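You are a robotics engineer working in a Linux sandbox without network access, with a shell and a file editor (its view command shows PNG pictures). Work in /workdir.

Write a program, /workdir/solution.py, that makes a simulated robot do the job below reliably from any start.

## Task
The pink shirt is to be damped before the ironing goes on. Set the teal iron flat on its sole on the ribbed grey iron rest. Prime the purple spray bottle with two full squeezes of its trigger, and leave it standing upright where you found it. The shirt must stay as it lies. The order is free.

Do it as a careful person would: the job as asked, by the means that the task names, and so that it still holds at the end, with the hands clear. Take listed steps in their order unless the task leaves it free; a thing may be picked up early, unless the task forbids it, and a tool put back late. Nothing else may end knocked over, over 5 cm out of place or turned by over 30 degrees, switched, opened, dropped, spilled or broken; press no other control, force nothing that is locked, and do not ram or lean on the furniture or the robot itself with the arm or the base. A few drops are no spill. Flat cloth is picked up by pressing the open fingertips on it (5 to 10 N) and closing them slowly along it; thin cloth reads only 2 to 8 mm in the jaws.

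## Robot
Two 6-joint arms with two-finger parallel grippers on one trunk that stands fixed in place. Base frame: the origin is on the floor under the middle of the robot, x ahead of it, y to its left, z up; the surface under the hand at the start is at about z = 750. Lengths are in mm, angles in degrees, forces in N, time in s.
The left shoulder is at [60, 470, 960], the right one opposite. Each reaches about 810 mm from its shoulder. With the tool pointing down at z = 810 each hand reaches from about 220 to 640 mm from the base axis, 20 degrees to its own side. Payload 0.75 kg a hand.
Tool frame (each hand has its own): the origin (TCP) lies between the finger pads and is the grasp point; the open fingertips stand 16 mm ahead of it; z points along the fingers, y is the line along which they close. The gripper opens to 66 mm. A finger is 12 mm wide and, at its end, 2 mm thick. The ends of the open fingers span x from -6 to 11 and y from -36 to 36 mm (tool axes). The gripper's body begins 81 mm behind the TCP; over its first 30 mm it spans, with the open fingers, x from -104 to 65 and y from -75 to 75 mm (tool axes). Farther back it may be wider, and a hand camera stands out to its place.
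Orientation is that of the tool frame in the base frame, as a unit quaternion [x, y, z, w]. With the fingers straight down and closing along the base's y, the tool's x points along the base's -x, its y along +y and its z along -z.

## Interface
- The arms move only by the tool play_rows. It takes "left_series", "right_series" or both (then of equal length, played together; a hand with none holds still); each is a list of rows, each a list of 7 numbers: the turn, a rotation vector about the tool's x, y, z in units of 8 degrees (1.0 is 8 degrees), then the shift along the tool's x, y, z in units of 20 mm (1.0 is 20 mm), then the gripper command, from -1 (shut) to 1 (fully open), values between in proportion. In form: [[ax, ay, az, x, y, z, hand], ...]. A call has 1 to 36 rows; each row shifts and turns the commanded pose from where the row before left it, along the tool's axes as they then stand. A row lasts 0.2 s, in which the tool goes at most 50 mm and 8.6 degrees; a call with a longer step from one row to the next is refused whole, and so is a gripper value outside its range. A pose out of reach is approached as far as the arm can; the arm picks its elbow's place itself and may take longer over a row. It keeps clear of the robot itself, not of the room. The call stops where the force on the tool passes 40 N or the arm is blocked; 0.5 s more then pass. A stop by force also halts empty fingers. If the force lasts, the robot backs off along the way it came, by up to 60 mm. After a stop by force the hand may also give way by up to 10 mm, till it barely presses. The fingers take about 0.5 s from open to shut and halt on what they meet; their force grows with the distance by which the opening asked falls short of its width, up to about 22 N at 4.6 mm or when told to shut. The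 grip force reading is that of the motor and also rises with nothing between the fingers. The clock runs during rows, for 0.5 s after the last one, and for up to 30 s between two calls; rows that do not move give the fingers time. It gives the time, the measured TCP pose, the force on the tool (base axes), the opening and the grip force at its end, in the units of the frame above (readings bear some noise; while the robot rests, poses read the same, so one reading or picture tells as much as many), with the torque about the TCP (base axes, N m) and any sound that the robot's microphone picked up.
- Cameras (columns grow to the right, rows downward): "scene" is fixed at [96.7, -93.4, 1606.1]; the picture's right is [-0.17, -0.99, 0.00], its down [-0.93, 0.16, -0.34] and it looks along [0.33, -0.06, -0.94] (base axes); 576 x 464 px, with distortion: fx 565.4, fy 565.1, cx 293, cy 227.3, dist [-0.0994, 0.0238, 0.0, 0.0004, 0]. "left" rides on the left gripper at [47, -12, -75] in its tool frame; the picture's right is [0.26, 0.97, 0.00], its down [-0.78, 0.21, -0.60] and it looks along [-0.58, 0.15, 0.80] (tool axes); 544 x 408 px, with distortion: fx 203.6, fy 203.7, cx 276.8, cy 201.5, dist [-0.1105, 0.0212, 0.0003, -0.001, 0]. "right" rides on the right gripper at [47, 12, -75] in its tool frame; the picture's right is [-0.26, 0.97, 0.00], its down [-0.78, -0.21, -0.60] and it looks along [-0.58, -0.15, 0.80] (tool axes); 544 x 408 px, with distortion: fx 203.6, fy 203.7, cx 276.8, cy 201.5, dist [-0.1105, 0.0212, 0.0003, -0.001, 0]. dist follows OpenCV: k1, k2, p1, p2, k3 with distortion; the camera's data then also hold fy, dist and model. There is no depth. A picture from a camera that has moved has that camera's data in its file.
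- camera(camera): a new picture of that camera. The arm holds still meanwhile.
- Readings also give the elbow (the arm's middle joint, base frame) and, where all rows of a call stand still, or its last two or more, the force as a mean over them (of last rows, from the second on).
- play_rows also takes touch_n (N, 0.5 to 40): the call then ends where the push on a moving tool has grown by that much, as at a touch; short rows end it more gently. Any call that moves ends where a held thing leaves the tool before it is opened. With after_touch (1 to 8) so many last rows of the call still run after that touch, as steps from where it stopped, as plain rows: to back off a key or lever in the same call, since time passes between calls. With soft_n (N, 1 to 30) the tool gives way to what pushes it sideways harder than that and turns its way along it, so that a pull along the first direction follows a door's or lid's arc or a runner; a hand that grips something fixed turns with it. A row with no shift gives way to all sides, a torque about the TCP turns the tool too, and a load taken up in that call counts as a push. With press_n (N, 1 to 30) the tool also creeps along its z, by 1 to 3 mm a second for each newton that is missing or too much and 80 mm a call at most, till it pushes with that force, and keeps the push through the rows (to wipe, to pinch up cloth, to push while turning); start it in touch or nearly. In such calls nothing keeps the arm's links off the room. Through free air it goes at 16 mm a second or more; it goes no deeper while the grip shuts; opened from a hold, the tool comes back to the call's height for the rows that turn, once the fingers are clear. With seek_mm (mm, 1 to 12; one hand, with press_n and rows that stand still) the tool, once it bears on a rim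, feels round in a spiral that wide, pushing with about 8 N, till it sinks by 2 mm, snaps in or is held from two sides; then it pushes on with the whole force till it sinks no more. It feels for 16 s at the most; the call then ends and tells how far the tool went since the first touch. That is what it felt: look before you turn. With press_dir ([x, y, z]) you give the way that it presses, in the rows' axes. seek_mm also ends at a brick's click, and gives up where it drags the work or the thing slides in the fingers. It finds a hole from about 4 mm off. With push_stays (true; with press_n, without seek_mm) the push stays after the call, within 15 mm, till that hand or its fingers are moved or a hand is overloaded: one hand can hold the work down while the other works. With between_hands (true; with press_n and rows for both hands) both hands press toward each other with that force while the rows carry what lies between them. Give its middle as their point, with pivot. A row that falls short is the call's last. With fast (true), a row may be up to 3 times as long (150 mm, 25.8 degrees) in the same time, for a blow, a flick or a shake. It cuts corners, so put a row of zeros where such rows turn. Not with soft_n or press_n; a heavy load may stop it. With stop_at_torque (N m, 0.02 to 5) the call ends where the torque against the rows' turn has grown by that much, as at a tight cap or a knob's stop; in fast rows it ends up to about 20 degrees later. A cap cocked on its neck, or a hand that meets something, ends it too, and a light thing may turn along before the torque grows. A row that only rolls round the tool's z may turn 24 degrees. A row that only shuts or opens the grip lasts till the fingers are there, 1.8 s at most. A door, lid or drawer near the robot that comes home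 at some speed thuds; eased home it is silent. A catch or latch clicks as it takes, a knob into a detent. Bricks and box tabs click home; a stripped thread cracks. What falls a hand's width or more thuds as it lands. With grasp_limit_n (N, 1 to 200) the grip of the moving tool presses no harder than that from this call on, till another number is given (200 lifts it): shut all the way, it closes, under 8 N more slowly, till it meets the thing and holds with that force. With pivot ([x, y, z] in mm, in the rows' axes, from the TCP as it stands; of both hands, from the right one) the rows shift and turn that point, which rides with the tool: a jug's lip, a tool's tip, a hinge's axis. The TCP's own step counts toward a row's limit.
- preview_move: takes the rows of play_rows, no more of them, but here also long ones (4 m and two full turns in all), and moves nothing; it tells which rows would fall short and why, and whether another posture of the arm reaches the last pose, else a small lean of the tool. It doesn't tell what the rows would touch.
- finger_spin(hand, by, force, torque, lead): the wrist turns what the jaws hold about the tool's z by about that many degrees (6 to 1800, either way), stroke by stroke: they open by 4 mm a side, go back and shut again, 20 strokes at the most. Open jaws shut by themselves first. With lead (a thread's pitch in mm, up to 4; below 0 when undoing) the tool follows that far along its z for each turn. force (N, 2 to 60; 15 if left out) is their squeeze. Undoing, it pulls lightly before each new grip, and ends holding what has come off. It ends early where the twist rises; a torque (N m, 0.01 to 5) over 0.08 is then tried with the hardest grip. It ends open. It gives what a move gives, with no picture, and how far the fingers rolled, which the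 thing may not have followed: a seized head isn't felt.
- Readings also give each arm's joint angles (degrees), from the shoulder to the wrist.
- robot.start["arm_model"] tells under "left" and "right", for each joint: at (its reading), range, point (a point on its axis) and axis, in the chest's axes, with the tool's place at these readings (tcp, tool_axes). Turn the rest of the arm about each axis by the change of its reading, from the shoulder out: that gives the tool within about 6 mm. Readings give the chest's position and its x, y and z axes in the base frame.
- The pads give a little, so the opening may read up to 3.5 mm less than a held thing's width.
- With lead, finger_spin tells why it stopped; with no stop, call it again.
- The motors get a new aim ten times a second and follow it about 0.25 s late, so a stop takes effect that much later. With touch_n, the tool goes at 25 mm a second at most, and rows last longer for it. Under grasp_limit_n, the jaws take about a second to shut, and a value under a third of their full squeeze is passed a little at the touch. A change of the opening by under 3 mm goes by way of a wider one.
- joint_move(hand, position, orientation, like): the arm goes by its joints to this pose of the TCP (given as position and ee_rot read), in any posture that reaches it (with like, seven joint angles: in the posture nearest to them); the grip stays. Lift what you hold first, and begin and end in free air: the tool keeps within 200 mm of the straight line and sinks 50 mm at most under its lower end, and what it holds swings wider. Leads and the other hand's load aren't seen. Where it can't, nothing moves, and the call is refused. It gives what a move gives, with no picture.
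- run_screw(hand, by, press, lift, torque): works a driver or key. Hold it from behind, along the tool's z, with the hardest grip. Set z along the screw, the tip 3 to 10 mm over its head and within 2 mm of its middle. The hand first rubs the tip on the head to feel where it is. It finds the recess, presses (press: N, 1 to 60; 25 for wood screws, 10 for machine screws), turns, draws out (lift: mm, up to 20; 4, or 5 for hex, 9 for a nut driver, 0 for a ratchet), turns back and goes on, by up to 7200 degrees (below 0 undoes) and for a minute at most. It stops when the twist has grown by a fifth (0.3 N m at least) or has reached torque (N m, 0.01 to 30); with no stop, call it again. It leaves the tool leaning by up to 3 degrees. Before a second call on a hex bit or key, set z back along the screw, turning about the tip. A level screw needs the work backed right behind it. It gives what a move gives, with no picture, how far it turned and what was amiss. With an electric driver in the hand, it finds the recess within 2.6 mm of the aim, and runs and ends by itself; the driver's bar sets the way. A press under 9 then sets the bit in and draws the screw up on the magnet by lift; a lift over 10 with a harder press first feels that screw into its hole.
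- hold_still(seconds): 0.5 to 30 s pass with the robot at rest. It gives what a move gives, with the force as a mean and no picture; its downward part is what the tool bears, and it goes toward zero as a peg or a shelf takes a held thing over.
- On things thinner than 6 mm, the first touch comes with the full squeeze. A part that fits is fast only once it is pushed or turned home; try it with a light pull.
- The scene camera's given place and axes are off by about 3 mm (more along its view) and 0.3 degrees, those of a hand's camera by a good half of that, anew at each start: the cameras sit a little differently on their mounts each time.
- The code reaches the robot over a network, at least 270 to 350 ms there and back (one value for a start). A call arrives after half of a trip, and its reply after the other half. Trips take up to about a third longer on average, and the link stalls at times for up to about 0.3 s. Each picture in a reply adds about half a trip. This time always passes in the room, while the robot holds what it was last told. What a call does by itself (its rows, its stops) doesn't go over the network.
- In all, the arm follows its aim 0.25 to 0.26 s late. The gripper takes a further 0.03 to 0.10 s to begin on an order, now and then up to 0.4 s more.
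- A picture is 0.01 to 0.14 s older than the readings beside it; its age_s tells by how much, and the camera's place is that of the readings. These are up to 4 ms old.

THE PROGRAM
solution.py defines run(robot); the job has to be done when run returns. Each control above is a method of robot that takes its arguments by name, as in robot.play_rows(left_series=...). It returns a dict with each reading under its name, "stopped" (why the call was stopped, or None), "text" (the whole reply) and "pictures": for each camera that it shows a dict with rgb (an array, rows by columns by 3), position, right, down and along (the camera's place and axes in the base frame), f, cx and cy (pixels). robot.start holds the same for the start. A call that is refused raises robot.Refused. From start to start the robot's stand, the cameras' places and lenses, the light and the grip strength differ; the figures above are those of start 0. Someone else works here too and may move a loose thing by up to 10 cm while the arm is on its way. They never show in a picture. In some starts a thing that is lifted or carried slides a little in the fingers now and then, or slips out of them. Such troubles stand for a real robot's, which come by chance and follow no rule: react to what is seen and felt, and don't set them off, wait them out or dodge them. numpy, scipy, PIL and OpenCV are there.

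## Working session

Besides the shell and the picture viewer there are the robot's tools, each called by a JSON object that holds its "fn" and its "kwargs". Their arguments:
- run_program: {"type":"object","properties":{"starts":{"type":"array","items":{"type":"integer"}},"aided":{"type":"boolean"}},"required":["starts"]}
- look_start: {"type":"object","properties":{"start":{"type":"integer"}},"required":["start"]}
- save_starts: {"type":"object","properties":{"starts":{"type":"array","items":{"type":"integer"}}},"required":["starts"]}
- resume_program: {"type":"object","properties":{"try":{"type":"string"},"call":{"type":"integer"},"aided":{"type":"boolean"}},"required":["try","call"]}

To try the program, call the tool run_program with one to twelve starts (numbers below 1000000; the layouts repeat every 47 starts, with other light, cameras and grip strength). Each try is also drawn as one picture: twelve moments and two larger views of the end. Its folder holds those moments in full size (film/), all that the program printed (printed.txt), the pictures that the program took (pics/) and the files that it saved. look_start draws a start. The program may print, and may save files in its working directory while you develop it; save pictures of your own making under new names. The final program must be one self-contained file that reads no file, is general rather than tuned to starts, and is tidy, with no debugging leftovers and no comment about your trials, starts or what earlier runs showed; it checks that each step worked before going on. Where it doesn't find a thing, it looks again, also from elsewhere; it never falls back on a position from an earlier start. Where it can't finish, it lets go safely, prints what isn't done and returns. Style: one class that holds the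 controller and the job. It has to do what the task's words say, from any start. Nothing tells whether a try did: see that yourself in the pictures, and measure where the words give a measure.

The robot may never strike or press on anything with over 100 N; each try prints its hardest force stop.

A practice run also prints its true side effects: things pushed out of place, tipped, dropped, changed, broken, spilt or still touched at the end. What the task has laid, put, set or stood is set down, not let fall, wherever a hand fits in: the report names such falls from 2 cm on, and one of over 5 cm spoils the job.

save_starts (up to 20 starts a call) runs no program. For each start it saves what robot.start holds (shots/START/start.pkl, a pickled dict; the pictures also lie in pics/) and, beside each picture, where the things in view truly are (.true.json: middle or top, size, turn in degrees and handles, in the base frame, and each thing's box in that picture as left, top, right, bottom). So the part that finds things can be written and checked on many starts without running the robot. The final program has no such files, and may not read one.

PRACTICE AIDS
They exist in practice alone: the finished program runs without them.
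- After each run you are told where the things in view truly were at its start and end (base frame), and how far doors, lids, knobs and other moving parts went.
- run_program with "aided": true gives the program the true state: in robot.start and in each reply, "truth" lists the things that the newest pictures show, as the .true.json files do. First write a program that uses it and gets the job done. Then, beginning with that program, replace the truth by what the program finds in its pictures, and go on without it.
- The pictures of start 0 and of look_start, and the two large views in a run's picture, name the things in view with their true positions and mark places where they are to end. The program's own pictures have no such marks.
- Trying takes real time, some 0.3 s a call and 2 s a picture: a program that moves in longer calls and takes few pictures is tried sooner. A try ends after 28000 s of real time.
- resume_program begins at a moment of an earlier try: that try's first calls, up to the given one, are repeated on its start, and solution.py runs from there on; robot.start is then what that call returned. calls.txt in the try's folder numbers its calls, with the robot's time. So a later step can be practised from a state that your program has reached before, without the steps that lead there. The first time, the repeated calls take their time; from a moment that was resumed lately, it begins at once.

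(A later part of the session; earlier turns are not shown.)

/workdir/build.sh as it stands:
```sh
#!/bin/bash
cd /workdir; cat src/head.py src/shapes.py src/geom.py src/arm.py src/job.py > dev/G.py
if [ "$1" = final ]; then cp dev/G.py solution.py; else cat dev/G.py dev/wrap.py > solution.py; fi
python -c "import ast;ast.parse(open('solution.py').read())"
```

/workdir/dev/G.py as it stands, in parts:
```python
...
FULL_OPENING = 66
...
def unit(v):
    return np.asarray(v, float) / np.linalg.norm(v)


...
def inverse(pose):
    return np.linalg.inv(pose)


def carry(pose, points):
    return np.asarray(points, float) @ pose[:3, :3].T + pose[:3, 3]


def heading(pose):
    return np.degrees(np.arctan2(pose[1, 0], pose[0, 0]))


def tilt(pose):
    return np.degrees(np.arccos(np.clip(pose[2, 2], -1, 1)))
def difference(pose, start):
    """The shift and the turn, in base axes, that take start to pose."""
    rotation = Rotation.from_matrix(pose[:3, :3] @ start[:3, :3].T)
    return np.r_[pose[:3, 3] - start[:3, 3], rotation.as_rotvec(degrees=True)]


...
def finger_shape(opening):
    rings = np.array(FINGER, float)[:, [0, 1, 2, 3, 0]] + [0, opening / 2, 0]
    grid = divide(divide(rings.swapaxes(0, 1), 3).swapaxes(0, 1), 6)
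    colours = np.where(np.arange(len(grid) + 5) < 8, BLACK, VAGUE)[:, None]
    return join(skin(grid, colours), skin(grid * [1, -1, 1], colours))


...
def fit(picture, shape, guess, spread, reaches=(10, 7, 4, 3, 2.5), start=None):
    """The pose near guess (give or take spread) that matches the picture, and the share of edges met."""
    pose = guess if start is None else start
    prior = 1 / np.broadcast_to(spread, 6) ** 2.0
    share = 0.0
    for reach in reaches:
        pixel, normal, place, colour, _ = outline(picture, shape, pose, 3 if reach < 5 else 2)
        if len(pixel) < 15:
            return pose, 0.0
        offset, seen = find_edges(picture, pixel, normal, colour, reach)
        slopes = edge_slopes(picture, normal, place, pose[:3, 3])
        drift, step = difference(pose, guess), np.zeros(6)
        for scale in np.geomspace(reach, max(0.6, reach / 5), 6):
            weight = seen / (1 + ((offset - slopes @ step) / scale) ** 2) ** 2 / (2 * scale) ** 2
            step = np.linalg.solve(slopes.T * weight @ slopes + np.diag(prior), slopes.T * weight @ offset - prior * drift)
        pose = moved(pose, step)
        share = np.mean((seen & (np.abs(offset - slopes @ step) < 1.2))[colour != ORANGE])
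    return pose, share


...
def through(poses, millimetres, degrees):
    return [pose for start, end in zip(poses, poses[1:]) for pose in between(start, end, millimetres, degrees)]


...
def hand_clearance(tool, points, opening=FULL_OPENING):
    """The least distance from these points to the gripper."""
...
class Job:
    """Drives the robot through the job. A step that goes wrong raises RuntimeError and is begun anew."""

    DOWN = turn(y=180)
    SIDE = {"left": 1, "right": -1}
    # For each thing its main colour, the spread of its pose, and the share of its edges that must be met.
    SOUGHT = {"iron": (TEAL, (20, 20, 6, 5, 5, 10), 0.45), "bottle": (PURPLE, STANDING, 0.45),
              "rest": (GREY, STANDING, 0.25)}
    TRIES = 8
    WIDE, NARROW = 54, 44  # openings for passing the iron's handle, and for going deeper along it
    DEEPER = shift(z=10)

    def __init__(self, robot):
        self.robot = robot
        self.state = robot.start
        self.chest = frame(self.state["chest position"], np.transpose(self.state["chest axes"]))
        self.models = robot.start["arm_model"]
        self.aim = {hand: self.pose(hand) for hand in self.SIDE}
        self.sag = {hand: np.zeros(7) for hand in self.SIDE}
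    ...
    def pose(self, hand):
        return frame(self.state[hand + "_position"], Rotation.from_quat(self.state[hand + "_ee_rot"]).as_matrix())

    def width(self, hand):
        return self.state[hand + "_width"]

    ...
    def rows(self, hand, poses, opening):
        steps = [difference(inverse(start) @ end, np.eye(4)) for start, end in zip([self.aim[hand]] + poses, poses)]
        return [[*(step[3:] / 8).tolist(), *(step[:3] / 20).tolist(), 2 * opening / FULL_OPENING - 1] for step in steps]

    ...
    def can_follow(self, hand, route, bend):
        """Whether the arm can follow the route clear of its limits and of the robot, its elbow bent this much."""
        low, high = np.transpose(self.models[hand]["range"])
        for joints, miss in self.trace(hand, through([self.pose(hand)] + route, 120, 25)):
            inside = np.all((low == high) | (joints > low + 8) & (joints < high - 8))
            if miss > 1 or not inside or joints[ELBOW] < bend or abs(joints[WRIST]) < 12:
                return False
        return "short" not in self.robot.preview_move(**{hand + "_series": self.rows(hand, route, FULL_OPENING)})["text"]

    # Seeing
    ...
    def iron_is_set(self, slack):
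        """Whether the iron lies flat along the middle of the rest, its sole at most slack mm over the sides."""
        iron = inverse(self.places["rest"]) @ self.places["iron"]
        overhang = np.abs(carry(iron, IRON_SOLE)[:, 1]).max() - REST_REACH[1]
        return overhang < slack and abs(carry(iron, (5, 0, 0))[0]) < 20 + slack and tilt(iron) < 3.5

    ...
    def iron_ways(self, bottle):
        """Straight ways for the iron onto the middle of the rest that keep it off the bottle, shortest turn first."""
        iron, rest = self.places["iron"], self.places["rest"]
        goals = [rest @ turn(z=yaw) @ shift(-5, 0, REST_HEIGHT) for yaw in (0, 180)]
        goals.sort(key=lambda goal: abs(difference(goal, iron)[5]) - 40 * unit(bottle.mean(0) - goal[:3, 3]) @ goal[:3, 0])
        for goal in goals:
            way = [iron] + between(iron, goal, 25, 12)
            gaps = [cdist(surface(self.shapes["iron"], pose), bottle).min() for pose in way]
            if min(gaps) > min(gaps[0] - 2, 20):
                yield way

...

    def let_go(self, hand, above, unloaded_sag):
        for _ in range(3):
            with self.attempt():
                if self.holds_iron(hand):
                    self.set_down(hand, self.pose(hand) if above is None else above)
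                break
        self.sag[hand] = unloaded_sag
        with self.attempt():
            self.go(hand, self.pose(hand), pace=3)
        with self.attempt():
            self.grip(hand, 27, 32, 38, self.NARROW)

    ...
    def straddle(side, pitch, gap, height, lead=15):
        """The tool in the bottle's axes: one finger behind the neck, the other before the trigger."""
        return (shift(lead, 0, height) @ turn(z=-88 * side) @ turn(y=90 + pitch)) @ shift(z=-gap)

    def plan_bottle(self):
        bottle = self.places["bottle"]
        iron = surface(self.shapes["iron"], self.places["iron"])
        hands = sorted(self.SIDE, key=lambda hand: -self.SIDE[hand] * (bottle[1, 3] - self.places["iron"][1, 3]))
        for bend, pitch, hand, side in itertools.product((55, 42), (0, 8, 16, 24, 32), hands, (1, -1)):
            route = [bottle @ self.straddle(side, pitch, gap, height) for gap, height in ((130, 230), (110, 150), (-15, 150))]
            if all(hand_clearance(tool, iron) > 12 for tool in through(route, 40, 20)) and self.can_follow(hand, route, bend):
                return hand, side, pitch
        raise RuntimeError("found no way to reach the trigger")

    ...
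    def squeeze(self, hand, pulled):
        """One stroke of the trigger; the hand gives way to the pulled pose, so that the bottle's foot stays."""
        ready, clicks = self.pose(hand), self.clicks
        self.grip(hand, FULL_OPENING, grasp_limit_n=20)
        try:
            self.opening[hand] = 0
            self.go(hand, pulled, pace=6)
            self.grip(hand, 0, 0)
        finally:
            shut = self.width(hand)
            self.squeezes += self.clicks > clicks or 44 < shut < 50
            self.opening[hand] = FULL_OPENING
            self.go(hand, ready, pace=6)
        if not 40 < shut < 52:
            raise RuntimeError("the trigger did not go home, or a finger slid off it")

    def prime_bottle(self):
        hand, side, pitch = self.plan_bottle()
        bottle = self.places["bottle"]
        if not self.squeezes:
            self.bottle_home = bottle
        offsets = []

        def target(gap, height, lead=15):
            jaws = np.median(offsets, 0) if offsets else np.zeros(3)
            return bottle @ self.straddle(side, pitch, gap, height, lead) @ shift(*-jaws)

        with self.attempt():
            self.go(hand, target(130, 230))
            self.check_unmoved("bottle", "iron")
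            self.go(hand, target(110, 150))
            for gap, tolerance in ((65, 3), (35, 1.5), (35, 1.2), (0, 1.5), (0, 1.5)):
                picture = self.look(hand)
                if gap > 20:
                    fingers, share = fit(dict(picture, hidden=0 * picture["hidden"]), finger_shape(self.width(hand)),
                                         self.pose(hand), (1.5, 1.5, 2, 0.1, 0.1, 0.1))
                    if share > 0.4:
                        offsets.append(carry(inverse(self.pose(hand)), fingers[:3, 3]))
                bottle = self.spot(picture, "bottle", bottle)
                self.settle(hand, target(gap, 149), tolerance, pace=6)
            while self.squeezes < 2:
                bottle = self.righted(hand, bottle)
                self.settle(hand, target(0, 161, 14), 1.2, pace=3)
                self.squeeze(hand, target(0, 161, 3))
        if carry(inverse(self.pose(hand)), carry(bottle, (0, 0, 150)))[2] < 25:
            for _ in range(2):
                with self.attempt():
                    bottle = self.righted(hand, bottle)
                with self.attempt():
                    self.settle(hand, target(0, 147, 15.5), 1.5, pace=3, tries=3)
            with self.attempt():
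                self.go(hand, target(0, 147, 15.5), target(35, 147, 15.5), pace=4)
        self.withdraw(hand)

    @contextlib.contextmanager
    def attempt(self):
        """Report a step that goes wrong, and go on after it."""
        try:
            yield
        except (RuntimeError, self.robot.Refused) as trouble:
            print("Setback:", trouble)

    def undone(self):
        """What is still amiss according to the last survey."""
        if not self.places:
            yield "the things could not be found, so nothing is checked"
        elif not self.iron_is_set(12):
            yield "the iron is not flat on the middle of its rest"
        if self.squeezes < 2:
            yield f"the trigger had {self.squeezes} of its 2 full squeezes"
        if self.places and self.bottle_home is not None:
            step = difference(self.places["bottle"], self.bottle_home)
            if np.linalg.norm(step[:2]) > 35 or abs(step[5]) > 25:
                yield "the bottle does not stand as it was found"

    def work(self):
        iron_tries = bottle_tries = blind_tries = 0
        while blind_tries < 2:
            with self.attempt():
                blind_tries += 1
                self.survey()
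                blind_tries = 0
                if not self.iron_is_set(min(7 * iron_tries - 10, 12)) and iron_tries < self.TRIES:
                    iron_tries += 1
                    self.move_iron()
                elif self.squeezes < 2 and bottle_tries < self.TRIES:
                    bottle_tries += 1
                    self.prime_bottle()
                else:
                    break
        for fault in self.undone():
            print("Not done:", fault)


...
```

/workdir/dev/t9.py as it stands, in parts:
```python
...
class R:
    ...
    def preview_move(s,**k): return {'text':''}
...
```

```bash
cd /workdir; grep -h "squeeze<prime_bottle l n2" runs/02[356]_*/log.txt | sed 's/.* w \([0-9.]*\) .*/\1/' | sort -n | awk '{a[NR]=$1} END{print NR, a[1], a[2], a[int(NR/2)], a[NR-1], a[NR]}'; python - <<'E'
def edit(path, pairs):
    s=open(path).read()
    for a,b in pairs:
        assert s.count(a)==1,(s.count(a),a)
        s=s.replace(a,b)
    open(path,'w').write(s)
edit('src/geom.py',[
('''def heading(pose):
    return np.degrees(np.arctan2(pose[1, 0], pose[0, 0]))


''',''),
('''            step = np.linalg.solve(slopes.T * weight @ slopes + np.diag(prior), slopes.T * weight @ offset - prior * drift)
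''','''            weighted = slopes.T * weight
            step = np.linalg.solve(weighted @ slopes + np.diag(prior), weighted @ offset - prior * drift)
'''),
])
edit('src/job.py',[
('''        return "short" not in self.robot.preview_move(**{hand + "_series": self.rows(hand, route, FULL_OPENING)})["text"]
''','''        preview = self.robot.preview_move(**{hand + "_series": self.rows(hand, route, FULL_OPENING)})
        return "short" not in preview["text"]
'''),
('''        """Straight ways for the iron onto the middle of the rest that keep it off the bottle, shortest turn first."""
''','''        """Straight ways for the iron onto the middle of the rest that keep it off the bottle.

        A short turn is preferred, and one that leaves the heel with its cord away from the bottle.
        """
'''),
('''        goals.sort(key=lambda goal: abs(difference(goal, iron)[5]) - 40 * unit(bottle.mean(0) - goal[:3, 3]) @ goal[:3, 0])
''','''        to_bottle = unit(bottle.mean(0) - rest[:3, 3])
        goals.sort(key=lambda goal: abs(difference(goal, iron)[5]) - 40 * to_bottle @ goal[:3, 0])
'''),
('''        for bend, pitch, hand, side in itertools.product((55, 42), (0, 8, 16, 24, 32), hands, (1, -1)):
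            route = [bottle @ self.straddle(side, pitch, gap, height) for gap, height in ((130, 230), (110, 150), (-15, 150))]
            if all(hand_clearance(tool, iron) > 12 for tool in through(route, 40, 20)) and self.can_follow(hand, route, bend):
''','''        for bend, pitch, hand, side in itertools.product((55, 42), (0, 8, 16, 24, 32), hands, (1, -1)):
            route = [bottle @ self.straddle(side, pitch, *stop) for stop in ((130, 230), (110, 150), (-15, 150))]
            clear = all(hand_clearance(tool, iron) > 12 for tool in through(route, 40, 20))
            if clear and self.can_follow(hand, route, bend):
'''),
('''    def plan_bottle(self):
''','''    def plan_bottle(self):
        """A hand, the side from which it comes to the trigger, and how far it points downward."""
'''),
('''            self.squeezes += self.clicks > clicks or 44 < shut < 50
''','''            full = self.clicks > clicks or 44 < shut < 50
            self.squeezes += full
'''),
('''        if not 40 < shut < 52:
''','''        if not (full and 40 < shut < 52):
'''),
('''    def prime_bottle(self):
        hand''','''    def finger_offsets(self, hand, picture):
        """How far the fingers are seen off their nominal place, in tool axes; empty if they cannot be made out."""
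        fingers, share = fit(dict(picture, hidden=0 * picture["hidden"]), finger_shape(self.width(hand)),
                             self.pose(hand), (1.5, 1.5, 2, 0.1, 0.1, 0.1))
        return [carry(inverse(self.pose(hand)), fingers[:3, 3])] if share > 0.4 else []

    def prime_bottle(self):
        """Come in low round the neck, rise to the trigger, squeeze, and go out the same way. The bottle stands."""
        hand'''),
('''                    fingers, share = fit(dict(picture, hidden=0 * picture["hidden"]), finger_shape(self.width(hand)),
                                         self.pose(hand), (1.5, 1.5, 2, 0.1, 0.1, 0.1))
                    if share > 0.4:
                        offsets.append(carry(inverse(self.pose(hand)), fingers[:3, 3]))
''','''                    offsets += self.finger_offsets(hand, picture)
'''),
('''        if carry(inverse(self.pose(hand)), carry(bottle, (0, 0, 150)))[2] < 25:
''','''        neck = carry(inverse(self.pose(hand)) @ bottle, (0, 0, 150))
        if neck[2] < 25:
'''),
('''    @contextlib.contextmanager
''','''    # The job

    @contextlib.contextmanager
'''),
('''    def work(self):
''','''    def work(self):
        """Look, do what is still to be done, and look again with the hands clear."""
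'''),
('''                if not self.iron_is_set(min(7 * iron_tries - 10, 12)) and iron_tries < self.TRIES:
''','''                slack = min(7 * iron_tries - 10, self.MOST_OVERHANG)  # a place that is nearly right is mended only once
                if not self.iron_is_set(slack) and iron_tries < self.TRIES:
'''),
('''        elif not self.iron_is_set(12):''','''        elif not self.iron_is_set(self.MOST_OVERHANG):'''),
('''    TRIES = 8
''','''    TRIES = 8
    MOST_OVERHANG = 12  # by this much the sole may stand out over a side of the rest
'''),
('''    def let_go(self, hand, above, unloaded_sag):
''','''    def let_go(self, hand, above, unloaded_sag):
        """Set the iron down, below the given pose or else where it is, and open the fingers slowly."""
'''),
])
s=open('src/job.py').read().replace("# a place that is nearly right is mended only once","# less exacting with each try").lstrip("\n")
open('src/job.py','w').write(s)
b=open('build.sh').read()
b=b.replace('if [ "$1" = final ]; then cp dev/G.py solution.py; else','if [ "$1" = final ]; then cp dev/G.py solution.py; fi\necho "def heading(pose): return np.degrees(np.arctan2(pose[1, 0], pose[0, 0]))" >> dev/G.py\nif [ "$1" != final ]; then')
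open('build.sh','w').write(b)
E
./build.sh final; awk 'length>120{print FNR": "length}' solution.py; grep -n -B4 "^class Job" solution.py; grep -n -B3 "^def unit\|^def arm_pose\|^# A loft" solution.py | cut -c1-80; tail -4 solution.py; md5sum solution.py; OMP_NUM_THREADS=1 python dev/t9.py | grep -v "sh \["
```

```text
70 47.0 47.0 48.2 49.2 49.2
467-
468-
469-def surface(shape, pose):
470-    return carry(pose, shape[0][::5].mean(1))
471:class Job:
31-STANDING = (20, 20, 0.1, 0.1, 0.1, 10)  # the spread of the pose of a thing t
32-OTHER, VAGUE, TEAL, PURPLE, WHITE, ORANGE, GREY, BLACK = range(1, 9)
33-
34:# A loft is the left half of a part, as curves of (x, y, z) points, with the 
--
90-]
91-
92-
93:def unit(v):
--
434-    return [pose for start, end in zip(poses, poses[1:]) for pose in between
435-
436-
437:def arm_pose(model, joints):


def run(robot):
    Job(robot).work()
6bd3e777fcac8fc664a8a19dd0bd3439  solution.py
[0. 0. 0.] right [-30.  30.  -0.] 9 90 t 1.2 clear 28
     ('left', 1, 0)
[100. 100.   0.] right [-40.  40.   0.] 9 90 t 15.9 clear 33
     ('left', 1, 0)
[100.  50.   0.] right [-35.  40.   0.] 9 90 t 0.7 clear 31
     ('left', 1, 0)
[ 0. 50.  0.] right [-35.  30.   0.] 9 90 t 0.7 clear 32
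     ('left', 1, 0)
[50. 50.  0.] right [-35.  40.   0.] 9 90 t 0.6 clear 31
     ('left', 1, 0)
[ 50. 100.   0.] right [-40.  35.   0.] 9 90 t 0.6 clear 34
     ('left', 1, 0)
```

```bash
cd /workdir; printf '\n\n' >> src/arm.py; ./build.sh final; grep -n -B4 "^class Job" solution.py; md5sum solution.py
```

```text
469-def surface(shape, pose):
470-    return carry(pose, shape[0][::5].mean(1))
471-
472-
473:class Job:
95909445cdd04cd4c841a3ad04d81492  solution.py
```

{"fn": "run_program", "kwargs": {"starts": [1034,1035,1036,1037,1038,1039,1040,1041,1042,1043,1044,1045]}}

```text
start 1034: the program ran to its end; ended at 162 s after 85 calls; force stops 0; side effects: none; picture: runs/030_start1034/film.png
truly, at the start (base frame, mm): iron middle [460.0, -107.0, 817.0], turned 179.0 degrees; silicone iron rest middle [360.0, -230.0, 755.0], turned -90.0 degrees; linen spray trigger middle [450.0, 39.0, 930.0], turned to -0.0 degrees (shut 0.0, open 20.0); linen spray middle [450.0, 8.0, 862.0], turned -90.0 degrees; heat dial middle [475.0, -107.0, 817.0], turned to 0.0 degrees (shut 0.0, open 270.0); cord guard middle [602.0, -110.0, 842.0], turned to -10.0 degrees (shut -10.0, open 100.0); iron plug middle [310.0, -520.0, 755.0], turned 0.0 degrees; socket switch middle [382.0, -513.0, 752.0], turned to 12.0 degrees (shut -12.0, open 12.0)
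truly, at the end (base frame, mm): iron middle [370.0, -230.0, 820.0], turned 89.0 degrees; silicone iron rest middle [360.0, -230.0, 755.0], turned -90.0 degrees; linen spray trigger middle [450.0, 46.0, 930.0], turned to -0.0 degrees (shut 0.0, open 20.0); cord guard middle [368.0, -369.0, 862.0], turned to -5.9 degrees (shut -10.0, open 100.0); iron plug middle [310.0, -520.0, 755.0], turned 0.0 degrees; socket switch middle [382.0, -513.0, 752.0], turned to 12.0 degrees (shut -12.0, open 12.0); heat dial middle [370.0, -245.0, 822.0], turned to 0.0 degrees (shut 0.0, open 270.0)
truly, parts that move: linen spray trigger turns from 0 (shut) to 20 (open) degrees: -0 at the start, -0 to 20 on the way, -0 at the end; heat dial turns from 0 (shut) to 270 (open) degrees: 0 at the start, 0 to 0 on the way, 0 at the end; cord guard turns from -10 (shut) to 100 (open) degrees: -10 at the start, -10 to -5.9 on the way, -5.9 at the end; socket switch turns from -12 (shut) to 12 (open) degrees: 12 at the start, 12 to 12 on the way, 12 at the end

start 1035: the program ran to its end; ended at 157 s after 77 calls; force stops 0; side effects: none; picture: runs/030_start1035/film.png
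truly, at the start (base frame, mm): iron middle [560.0, -7.0, 817.0], turned 179.0 degrees; silicone iron rest middle [460.0, -130.0, 755.0], turned -90.0 degrees; linen spray trigger middle [550.0, 139.0, 930.0], turned to -0.0 degrees (shut 0.0, open 20.0); linen spray middle [550.0, 108.0, 862.0], turned -90.0 degrees; heat dial middle [575.0, -7.0, 817.0], turned to 0.0 degrees (shut 0.0, open 270.0)
truly, at the end (base frame, mm): iron middle [462.0, -135.0, 820.0], turned 89.0 degrees; silicone iron rest middle [460.0, -130.0, 755.0], turned -90.0 degrees; linen spray trigger middle [549.0, 145.0, 930.0], turned to -0.0 degrees (shut 0.0, open 20.0); iron plug middle [410.0, -420.0, 755.0], turned 0.0 degrees; cord guard middle [460.0, -274.0, 862.0], turned to -7.0 degrees (shut -10.0, open 100.0); socket switch middle [482.0, -413.0, 752.0], turned to 12.0 degrees (shut -12.0, open 12.0)
truly, parts that move: linen spray trigger turns from 0 (shut) to 20 (open) degrees: -0 at the start, -0 to 20 on the way, -0 at the end; heat dial turns from 0 (shut) to 270 (open) degrees: 0 at the start, 0 to 0 on the way, 0 at the end; socket switch turns from -12 (shut) to 12 (open) degrees: 12 at the start, 12 to 12 on the way, 12 at the end; cord guard turns from -10 (shut) to 100 (open) degrees: -10 at the start, -10 to -4.8 on the way, -7 at the end

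start 1036: the program ran to its end; ended at 150 s after 77 calls; force stops 0; side effects: none; picture: runs/030_start1036/film.png
truly, at the start (base frame, mm): iron middle [560.0, -57.0, 817.0], turned 179.0 degrees; silicone iron rest middle [460.0, -180.0, 755.0], turned -90.0 degrees; linen spray trigger middle [550.0, 89.0, 930.0], turned to -0.0 degrees (shut 0.0, open 20.0); linen spray middle [550.0, 58.0, 862.0], turned -90.0 degrees; heat dial middle [575.0, -57.0, 817.0], turned to 0.0 degrees (shut 0.0, open 270.0); iron plug middle [410.0, -470.0, 755.0], turned 0.0 degrees; socket switch middle [482.0, -463.0, 752.0], turned to 12.0 degrees (shut -12.0, open 12.0); cord guard middle [702.0, -60.0, 842.0], turned to -10.0 degrees (shut -10.0, open 100.0)
truly, at the end (base frame, mm): iron middle [453.0, -185.0, 820.0], turned 95.0 degrees; silicone iron rest middle [460.0, -180.0, 755.0], turned -90.0 degrees; linen spray trigger middle [550.0, 99.0, 930.0], turned to -0.0 degrees (shut 0.0, open 20.0); cord guard middle [464.0, -323.0, 862.0], turned to -6.3 degrees (shut -10.0, open 100.0); iron plug middle [410.0, -470.0, 755.0], turned 0.0 degrees; socket switch middle [482.0, -463.0, 752.0], turned to 12.0 degrees (shut -12.0, open 12.0); heat dial middle [454.0, -200.0, 822.0], turned to 0.0 degrees (shut 0.0, open 270.0)
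truly, parts that move: linen spray trigger turns from 0 (shut) to 20 (open) degrees: -0 at the start, -0 to 20 on the way, -0 at the end; heat dial turns from 0 (shut) to 270 (open) degrees: 0 at the start, 0 to 0 on the way, 0 at the end; socket switch turns from -12 (shut) to 12 (open) degrees: 12 at the start, 12 to 12 on the way, 12 at the end; cord guard turns from -10 (shut) to 100 (open) degrees: -10 at the start, -10 to -5.6 on the way, -6.3 at the end

start 1037: the program ran to its end; ended at 157 s after 76 calls; force stops 0; side effects: none; picture: runs/030_start1037/film.png
truly, at the start (base frame, mm): iron middle [460.0, -57.0, 817.0], turned 179.0 degrees; silicone iron rest middle [360.0, -180.0, 755.0], turned -90.0 degrees; linen spray trigger middle [450.0, 89.0, 930.0], turned to -0.0 degrees (shut 0.0, open 20.0); linen spray middle [450.0, 58.0, 862.0], turned -90.0 degrees; heat dial middle [475.0, -57.0, 817.0], turned to 0.0 degrees (shut 0.0, open 270.0); cord guard middle [602.0, -60.0, 842.0], turned to -10.0 degrees (shut -10.0, open 100.0); iron plug middle [310.0, -470.0, 755.0], turned 0.0 degrees; socket switch middle [382.0, -463.0, 752.0], turned to 12.0 degrees (shut -12.0, open 12.0)
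truly, at the end (base frame, mm): iron middle [351.0, -185.0, 820.0], turned 92.0 degrees; silicone iron rest middle [360.0, -181.0, 755.0], turned -90.0 degrees; linen spray trigger middle [447.0, 100.0, 930.0], turned to -0.0 degrees (shut 0.0, open 20.0); cord guard middle [356.0, -324.0, 861.0], turned to -8.4 degrees (shut -10.0, open 100.0); iron plug middle [310.0, -470.0, 755.0], turned 0.0 degrees; socket switch middle [382.0, -463.0, 752.0], turned to 12.0 degrees (shut -12.0, open 12.0); heat dial middle [351.0, -200.0, 822.0], turned to 0.0 degrees (shut 0.0, open 270.0)
truly, parts that move: linen spray trigger turns from 0 (shut) to 20 (open) degrees: -0 at the start, -0 to 20 on the way, -0 at the end; heat dial turns from 0 (shut) to 270 (open) degrees: 0 at the start, 0 to 0 on the way, 0 at the end; cord guard turns from -10 (shut) to 100 (open) degrees: -10 at the start, -10 to -4.9 on the way, -8.4 at the end; socket switch turns from -12 (shut) to 12 (open) degrees: 12 at the start, 12 to 12 on the way, 12 at the end

start 1038: the program ran to its end; ended at 145 s after 70 calls; force stops 0; side effects: none; picture: runs/030_start1038/film.png
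truly, at the start (base frame, mm): iron middle [510.0, -57.0, 817.0], turned 179.0 degrees; silicone iron rest middle [410.0, -180.0, 755.0], turned -90.0 degrees; linen spray trigger middle [500.0, 89.0, 930.0], turned to -0.0 degrees (shut 0.0, open 20.0); linen spray middle [500.0, 58.0, 862.0], turned -90.0 degrees; heat dial middle [525.0, -57.0, 817.0], turned to 0.0 degrees (shut 0.0, open 270.0); iron plug middle [360.0, -470.0, 755.0], turned 0.0 degrees; socket switch middle [432.0, -463.0, 752.0], turned to 12.0 degrees (shut -12.0, open 12.0); cord guard middle [652.0, -60.0, 842.0], turned to -10.0 degrees (shut -10.0, open 100.0)
truly, at the end (base frame, mm): iron middle [410.0, -184.0, 820.0], turned 93.0 degrees; silicone iron rest middle [410.0, -180.0, 755.0], turned -90.0 degrees; linen spray trigger middle [491.0, 75.0, 930.0], turned to -0.0 degrees (shut 0.0, open 20.0); cord guard middle [418.0, -322.0, 865.0], turned to -1.9 degrees (shut -10.0, open 100.0); iron plug middle [360.0, -470.0, 755.0], turned 0.0 degrees; socket switch middle [432.0, -463.0, 752.0], turned to 12.0 degrees (shut -12.0, open 12.0); heat dial middle [411.0, -199.0, 822.0], turned to 0.0 degrees (shut 0.0, open 270.0)
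truly, parts that move: linen spray trigger turns from 0 (shut) to 20 (open) degrees: -0 at the start, -0 to 20 on the way, -0 at the end; heat dial turns from 0 (shut) to 270 (open) degrees: 0 at the start, 0 to 0 on the way, 0 at the end; socket switch turns from -12 (shut) to 12 (open) degrees: 12 at the start, 12 to 12 on the way, 12 at the end; cord guard turns from -10 (shut) to 100 (open) degrees: -10 at the start, -10 to 3.3 on the way, -1.9 at the end

start 1039: the program ran to its end; ended at 151 s after 74 calls; force stops 0; side effects: none; picture: runs/030_start1039/film.png
truly, at the start (base frame, mm): iron middle [510.0, -7.0, 817.0], turned 179.0 degrees; silicone iron rest middle [410.0, -130.0, 755.0], turned -90.0 degrees; linen spray trigger middle [500.0, 139.0, 930.0], turned to -0.0 degrees (shut 0.0, open 20.0); linen spray middle [500.0, 108.0, 862.0], turned -90.0 degrees; heat dial middle [525.0, -7.0, 817.0], turned to 0.0 degrees (shut 0.0, open 270.0); iron plug middle [360.0, -420.0, 755.0], turned 0.0 degrees; socket switch middle [432.0, -413.0, 752.0], turned to 12.0 degrees (shut -12.0, open 12.0); cord guard middle [652.0, -10.0, 842.0], turned to -10.0 degrees (shut -10.0, open 100.0); iron cord middle [546.0, -359.0, 616.0]
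truly, at the end (base frame, mm): iron middle [420.0, -131.0, 820.0], turned 89.0 degrees; silicone iron rest middle [410.0, -130.0, 755.0], turned -90.0 degrees; linen spray trigger middle [498.0, 147.0, 930.0], turned to -0.0 degrees (shut 0.0, open 20.0); cord guard middle [418.0, -270.0, 862.0], turned to -6.3 degrees (shut -10.0, open 100.0); iron plug middle [360.0, -420.0, 755.0], turned 0.0 degrees; socket switch middle [432.0, -413.0, 752.0], turned to 12.0 degrees (shut -12.0, open 12.0)
truly, parts that move: linen spray trigger turns from 0 (shut) to 20 (open) degrees: -0 at the start, -0 to 20 on the way, -0 at the end; heat dial turns from 0 (shut) to 270 (open) degrees: 0 at the start, 0 to 0 on the way, 0 at the end; socket switch turns from -12 (shut) to 12 (open) degrees: 12 at the start, 12 to 12 on the way, 12 at the end; cord guard turns from -10 (shut) to 100 (open) degrees: -10 at the start, -10 to -6.3 on the way, -6.3 at the end

start 1040: the program ran to its end; ended at 146 s after 78 calls; force stops 0; side effects: none; picture: runs/030_start1040/film.png
truly, at the start (base frame, mm): iron middle [460.0, -107.0, 817.0], turned 179.0 degrees; silicone iron rest middle [360.0, -230.0, 755.0], turned -90.0 degrees; linen spray trigger middle [450.0, 39.0, 930.0], turned to -0.0 degrees (shut 0.0, open 20.0); linen spray middle [450.0, 8.0, 862.0], turned -90.0 degrees; heat dial middle [475.0, -107.0, 817.0], turned to 0.0 degrees (shut 0.0, open 270.0); socket switch middle [382.0, -513.0, 752.0], turned to 12.0 degrees (shut -12.0, open 12.0); iron plug middle [310.0, -520.0, 755.0], turned 0.0 degrees; cord guard middle [602.0, -110.0, 842.0], turned to -10.0 degrees (shut -10.0, open 100.0)
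truly, at the end (base frame, mm): iron middle [363.0, -233.0, 820.0], turned 88.0 degrees; silicone iron rest middle [360.0, -229.0, 755.0], turned -90.0 degrees; linen spray trigger middle [450.0, 39.0, 930.0], turned to -0.0 degrees (shut 0.0, open 20.0); cord guard middle [359.0, -372.0, 862.0], turned to -5.9 degrees (shut -10.0, open 100.0); iron plug middle [310.0, -520.0, 755.0], turned 0.0 degrees; socket switch middle [382.0, -513.0, 752.0], turned to 12.0 degrees (shut -12.0, open 12.0); heat dial middle [363.0, -248.0, 822.0], turned to 0.0 degrees (shut 0.0, open 270.0)
truly, parts that move: linen spray trigger turns from 0 (shut) to 20 (open) degrees: -0 at the start, -0 to 20 on the way, -0 at the end; heat dial turns from 0 (shut) to 270 (open) degrees: 0 at the start, 0 to 0 on the way, 0 at the end; socket switch turns from -12 (shut) to 12 (open) degrees: 12 at the start, 12 to 12 on the way, 12 at the end; cord guard turns from -10 (shut) to 100 (open) degrees: -10 at the start, -10 to -5.7 on the way, -5.9 at the end

start 1041: the program ran to its end; ended at 154 s after 74 calls; force stops 0; side effects: none; picture: runs/030_start1041/film.png
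truly, at the start (base frame, mm): iron middle [560.0, -7.0, 817.0], turned 179.0 degrees; silicone iron rest middle [460.0, -130.0, 755.0], turned -90.0 degrees; linen spray trigger middle [550.0, 139.0, 930.0], turned to -0.0 degrees (shut 0.0, open 20.0); linen spray middle [550.0, 108.0, 862.0], turned -90.0 degrees; heat dial middle [575.0, -7.0, 817.0], turned to 0.0 degrees (shut 0.0, open 270.0); iron plug middle [410.0, -420.0, 755.0], turned 0.0 degrees; socket switch middle [482.0, -413.0, 752.0], turned to 12.0 degrees (shut -12.0, open 12.0)
truly, at the end (base frame, mm): iron middle [448.0, -130.0, 820.0], turned 94.0 degrees; silicone iron rest middle [460.0, -130.0, 755.0], turned -90.0 degrees; linen spray trigger middle [546.0, 141.0, 930.0], turned to -0.0 degrees (shut 0.0, open 20.0); cord guard middle [458.0, -268.0, 864.0], turned to -2.8 degrees (shut -10.0, open 100.0); iron plug middle [410.0, -420.0, 755.0], turned 0.0 degrees; socket switch middle [482.0, -413.0, 752.0], turned to 12.0 degrees (shut -12.0, open 12.0)
truly, parts that move: linen spray trigger turns from 0 (shut) to 20 (open) degrees: -0 at the start, -0 to 20 on the way, -0 at the end; heat dial turns from 0 (shut) to 270 (open) degrees: 0 at the start, 0 to 0 on the way, 0 at the end; socket switch turns from -12 (shut) to 12 (open) degrees: 12 at the start, 12 to 12 on the way, 12 at the end; cord guard turns from -10 (shut) to 100 (open) degrees: -10 at the start, -10 to -2.7 on the way, -2.8 at the end

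start 1042: the program ran to its end; ended at 159 s after 79 calls; force stops 0; side effects: none; picture: runs/030_start1042/film.png
truly, at the start (base frame, mm): iron middle [560.0, -57.0, 817.0], turned 179.0 degrees; silicone iron rest middle [460.0, -180.0, 755.0], turned -90.0 degrees; linen spray trigger middle [550.0, 89.0, 930.0], turned to -0.0 degrees (shut 0.0, open 20.0); linen spray middle [550.0, 58.0, 862.0], turned -90.0 degrees; heat dial middle [575.0, -57.0, 817.0], turned to 0.0 degrees (shut 0.0, open 270.0); iron plug middle [410.0, -470.0, 755.0], turned 0.0 degrees; cord guard middle [702.0, -60.0, 842.0], turned to -10.0 degrees (shut -10.0, open 100.0); socket switch middle [482.0, -463.0, 752.0], turned to 12.0 degrees (shut -12.0, open 12.0)
truly, at the end (base frame, mm): iron middle [463.0, -188.0, 820.0], turned 87.0 degrees; silicone iron rest middle [460.0, -180.0, 755.0], turned -90.0 degrees; linen spray trigger middle [547.0, 99.0, 930.0], turned to -0.0 degrees (shut 0.0, open 20.0); cord guard middle [455.0, -326.0, 862.0], turned to -6.8 degrees (shut -10.0, open 100.0); iron plug middle [410.0, -470.0, 755.0], turned 0.0 degrees; socket switch middle [482.0, -463.0, 752.0], turned to 12.0 degrees (shut -12.0, open 12.0); heat dial middle [462.0, -203.0, 822.0], turned to 0.0 degrees (shut 0.0, open 270.0)
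truly, parts that move: linen spray trigger turns from 0 (shut) to 20 (open) degrees: -0 at the start, -0 to 20 on the way, -0 at the end; heat dial turns from 0 (shut) to 270 (open) degrees: 0 at the start, 0 to 0 on the way, 0 at the end; cord guard turns from -10 (shut) to 100 (open) degrees: -10 at the start, -10 to -4.4 on the way, -6.8 at the end; socket switch turns from -12 (shut) to 12 (open) degrees: 12 at the start, 12 to 12 on the way, 12 at the end

start 1043: the program ran to its end; ended at 145 s after 74 calls; force stops 0; side effects: none; picture: runs/030_start1043/film.png
truly, at the start (base frame, mm): iron middle [460.0, -57.0, 817.0], turned 179.0 degrees; silicone iron rest middle [360.0, -180.0, 755.0], turned -90.0 degrees; linen spray trigger middle [450.0, 89.0, 930.0], turned to -0.0 degrees (shut 0.0, open 20.0); linen spray middle [450.0, 58.0, 862.0], turned -90.0 degrees; heat dial middle [475.0, -57.0, 817.0], turned to 0.0 degrees (shut 0.0, open 270.0); cord guard middle [602.0, -60.0, 842.0], turned to -10.0 degrees (shut -10.0, open 100.0); iron plug middle [310.0, -470.0, 755.0], turned 0.0 degrees; socket switch middle [382.0, -463.0, 752.0], turned to 12.0 degrees (shut -12.0, open 12.0)
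truly, at the end (base frame, mm): iron middle [367.0, -176.0, 820.0], turned 87.0 degrees; silicone iron rest middle [360.0, -180.0, 755.0], turned -90.0 degrees; linen spray trigger middle [449.0, 89.0, 930.0], turned to -0.0 degrees (shut 0.0, open 20.0); cord guard middle [361.0, -315.0, 862.0], turned to -6.5 degrees (shut -10.0, open 100.0); iron plug middle [310.0, -470.0, 755.0], turned 0.0 degrees; socket switch middle [382.0, -463.0, 752.0], turned to 12.0 degrees (shut -12.0, open 12.0); heat dial middle [367.0, -191.0, 822.0], turned to 0.0 degrees (shut 0.0, open 270.0)
truly, parts that move: linen spray trigger turns from 0 (shut) to 20 (open) degrees: -0 at the start, -0 to 20 on the way, -0 at the end; heat dial turns from 0 (shut) to 270 (open) degrees: 0 at the start, 0 to 0 on the way, 0 at the end; cord guard turns from -10 (shut) to 100 (open) degrees: -10 at the start, -10 to -6 on the way, -6.5 at the end; socket switch turns from -12 (shut) to 12 (open) degrees: 12 at the start, 12 to 12 on the way, 12 at the end

start 1044: the program ran to its end; ended at 156 s after 79 calls; force stops 0; side effects: none; picture: runs/030_start1044/film.png
truly, at the start (base frame, mm): iron middle [510.0, -57.0, 817.0], turned 179.0 degrees; silicone iron rest middle [410.0, -180.0, 755.0], turned -90.0 degrees; linen spray trigger middle [500.0, 89.0, 930.0], turned to -0.0 degrees (shut 0.0, open 20.0); socket switch middle [432.0, -463.0, 752.0], turned to 12.0 degrees (shut -12.0, open 12.0); iron plug middle [360.0, -470.0, 755.0], turned 0.0 degrees; linen spray middle [500.0, 58.0, 862.0], turned -90.0 degrees; heat dial middle [525.0, -57.0, 817.0], turned to 0.0 degrees (shut 0.0, open 270.0); cord guard middle [652.0, -60.0, 842.0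], turned to -10.0 degrees (shut -10.0, open 100.0); iron cord middle [546.0, -409.0, 616.0]
truly, at the end (base frame, mm): iron middle [412.0, -183.0, 820.0], turned 92.0 degrees; silicone iron rest middle [409.0, -180.0, 755.0], turned -90.0 degrees; linen spray trigger middle [497.0, 101.0, 930.0], turned to -0.0 degrees (shut 0.0, open 20.0); cord guard middle [416.0, -322.0, 863.0], turned to -5.3 degrees (shut -10.0, open 100.0); iron plug middle [360.0, -470.0, 755.0], turned 0.0 degrees; socket switch middle [432.0, -463.0, 752.0], turned to 12.0 degrees (shut -12.0, open 12.0); heat dial middle [413.0, -198.0, 822.0], turned to 0.0 degrees (shut 0.0, open 270.0)
truly, parts that move: linen spray trigger turns from 0 (shut) to 20 (open) degrees: -0 at the start, -0 to 20 on the way, -0 at the end; socket switch turns from -12 (shut) to 12 (open) degrees: 12 at the start, 12 to 12 on the way, 12 at the end; heat dial turns from 0 (shut) to 270 (open) degrees: 0 at the start, 0 to 0 on the way, 0 at the end; cord guard turns from -10 (shut) to 100 (open) degrees: -10 at the start, -10 to -4.6 on the way, -5.3 at the end

start 1045: the program ran to its end; ended at 158 s after 82 calls; force stops 0; side effects: none; picture: runs/030_start1045/film.png
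truly, at the start (base frame, mm): iron middle [510.0, -7.0, 817.0], turned 179.0 degrees; silicone iron rest middle [410.0, -130.0, 755.0], turned -90.0 degrees; linen spray trigger middle [500.0, 139.0, 930.0], turned to -0.0 degrees (shut 0.0, open 20.0); heat dial middle [525.0, -7.0, 817.0], turned to 0.0 degrees (shut 0.0, open 270.0); linen spray middle [500.0, 108.0, 862.0], turned -90.0 degrees; cord guard middle [652.0, -10.0, 842.0], turned to -10.0 degrees (shut -10.0, open 100.0); iron plug middle [360.0, -420.0, 755.0], turned 0.0 degrees; socket switch middle [432.0, -413.0, 752.0], turned to 12.0 degrees (shut -12.0, open 12.0)
truly, at the end (base frame, mm): iron middle [415.0, -132.0, 820.0], turned 93.0 degrees; silicone iron rest middle [410.0, -130.0, 755.0], turned -90.0 degrees; linen spray trigger middle [499.0, 147.0, 930.0], turned to -0.0 degrees (shut 0.0, open 20.0); iron plug middle [360.0, -420.0, 755.0], turned 0.0 degrees; cord guard middle [423.0, -271.0, 863.0], turned to -5.3 degrees (shut -10.0, open 100.0); socket switch middle [432.0, -413.0, 752.0], turned to 12.0 degrees (shut -12.0, open 12.0)
truly, parts that move: linen spray trigger turns from 0 (shut) to 20 (open) degrees: -0 at the start, -0 to 20 on the way, -0 at the end; heat dial turns from 0 (shut) to 270 (open) degrees: 0 at the start, 0 to 0 on the way, 0 at the end; cord guard turns from -10 (shut) to 100 (open) degrees: -10 at the start, -10 to -5.2 on the way, -5.3 at the end; socket switch turns from -12 (shut) to 12 (open) degrees: 12 at the start, 12 to 12 on the way, 12 at the end
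```

```bash
cd /workdir; ls runs/030_start1038 runs/030_start1038/film; cat runs/030_*/printed.txt | head; python - <<'E'
import cv2,glob,numpy as np
ims=[]
for r in sorted(glob.glob('runs/030_*')):
    f=sorted(glob.glob(r+'/pics/*scene.png'))[-1]; im=cv2.imread(f); cv2.putText(im,r[9:],(8,24),0,0.8,(0,255,255),2); ims.append(cv2.resize(im,None,fx=.8,fy=.8,interpolation=cv2.INTER_AREA))
cv2.imwrite('view/ends.png',np.vstack([np.hstack(ims[i:i+4]) for i in range(0,12,4)]))
E
```

```text
runs/030_start1038:
calls.txt
film
film.png
pics
printed.txt
solution.py

runs/030_start1038/film:
00_0s.png
01_7s.png
02_27s.png
03_40s.png
04_50s.png
05_71s.png
06_80s.png
07_97s.png
08_109s.png
09_121s.png
10_144s.png
11_145s.png
```

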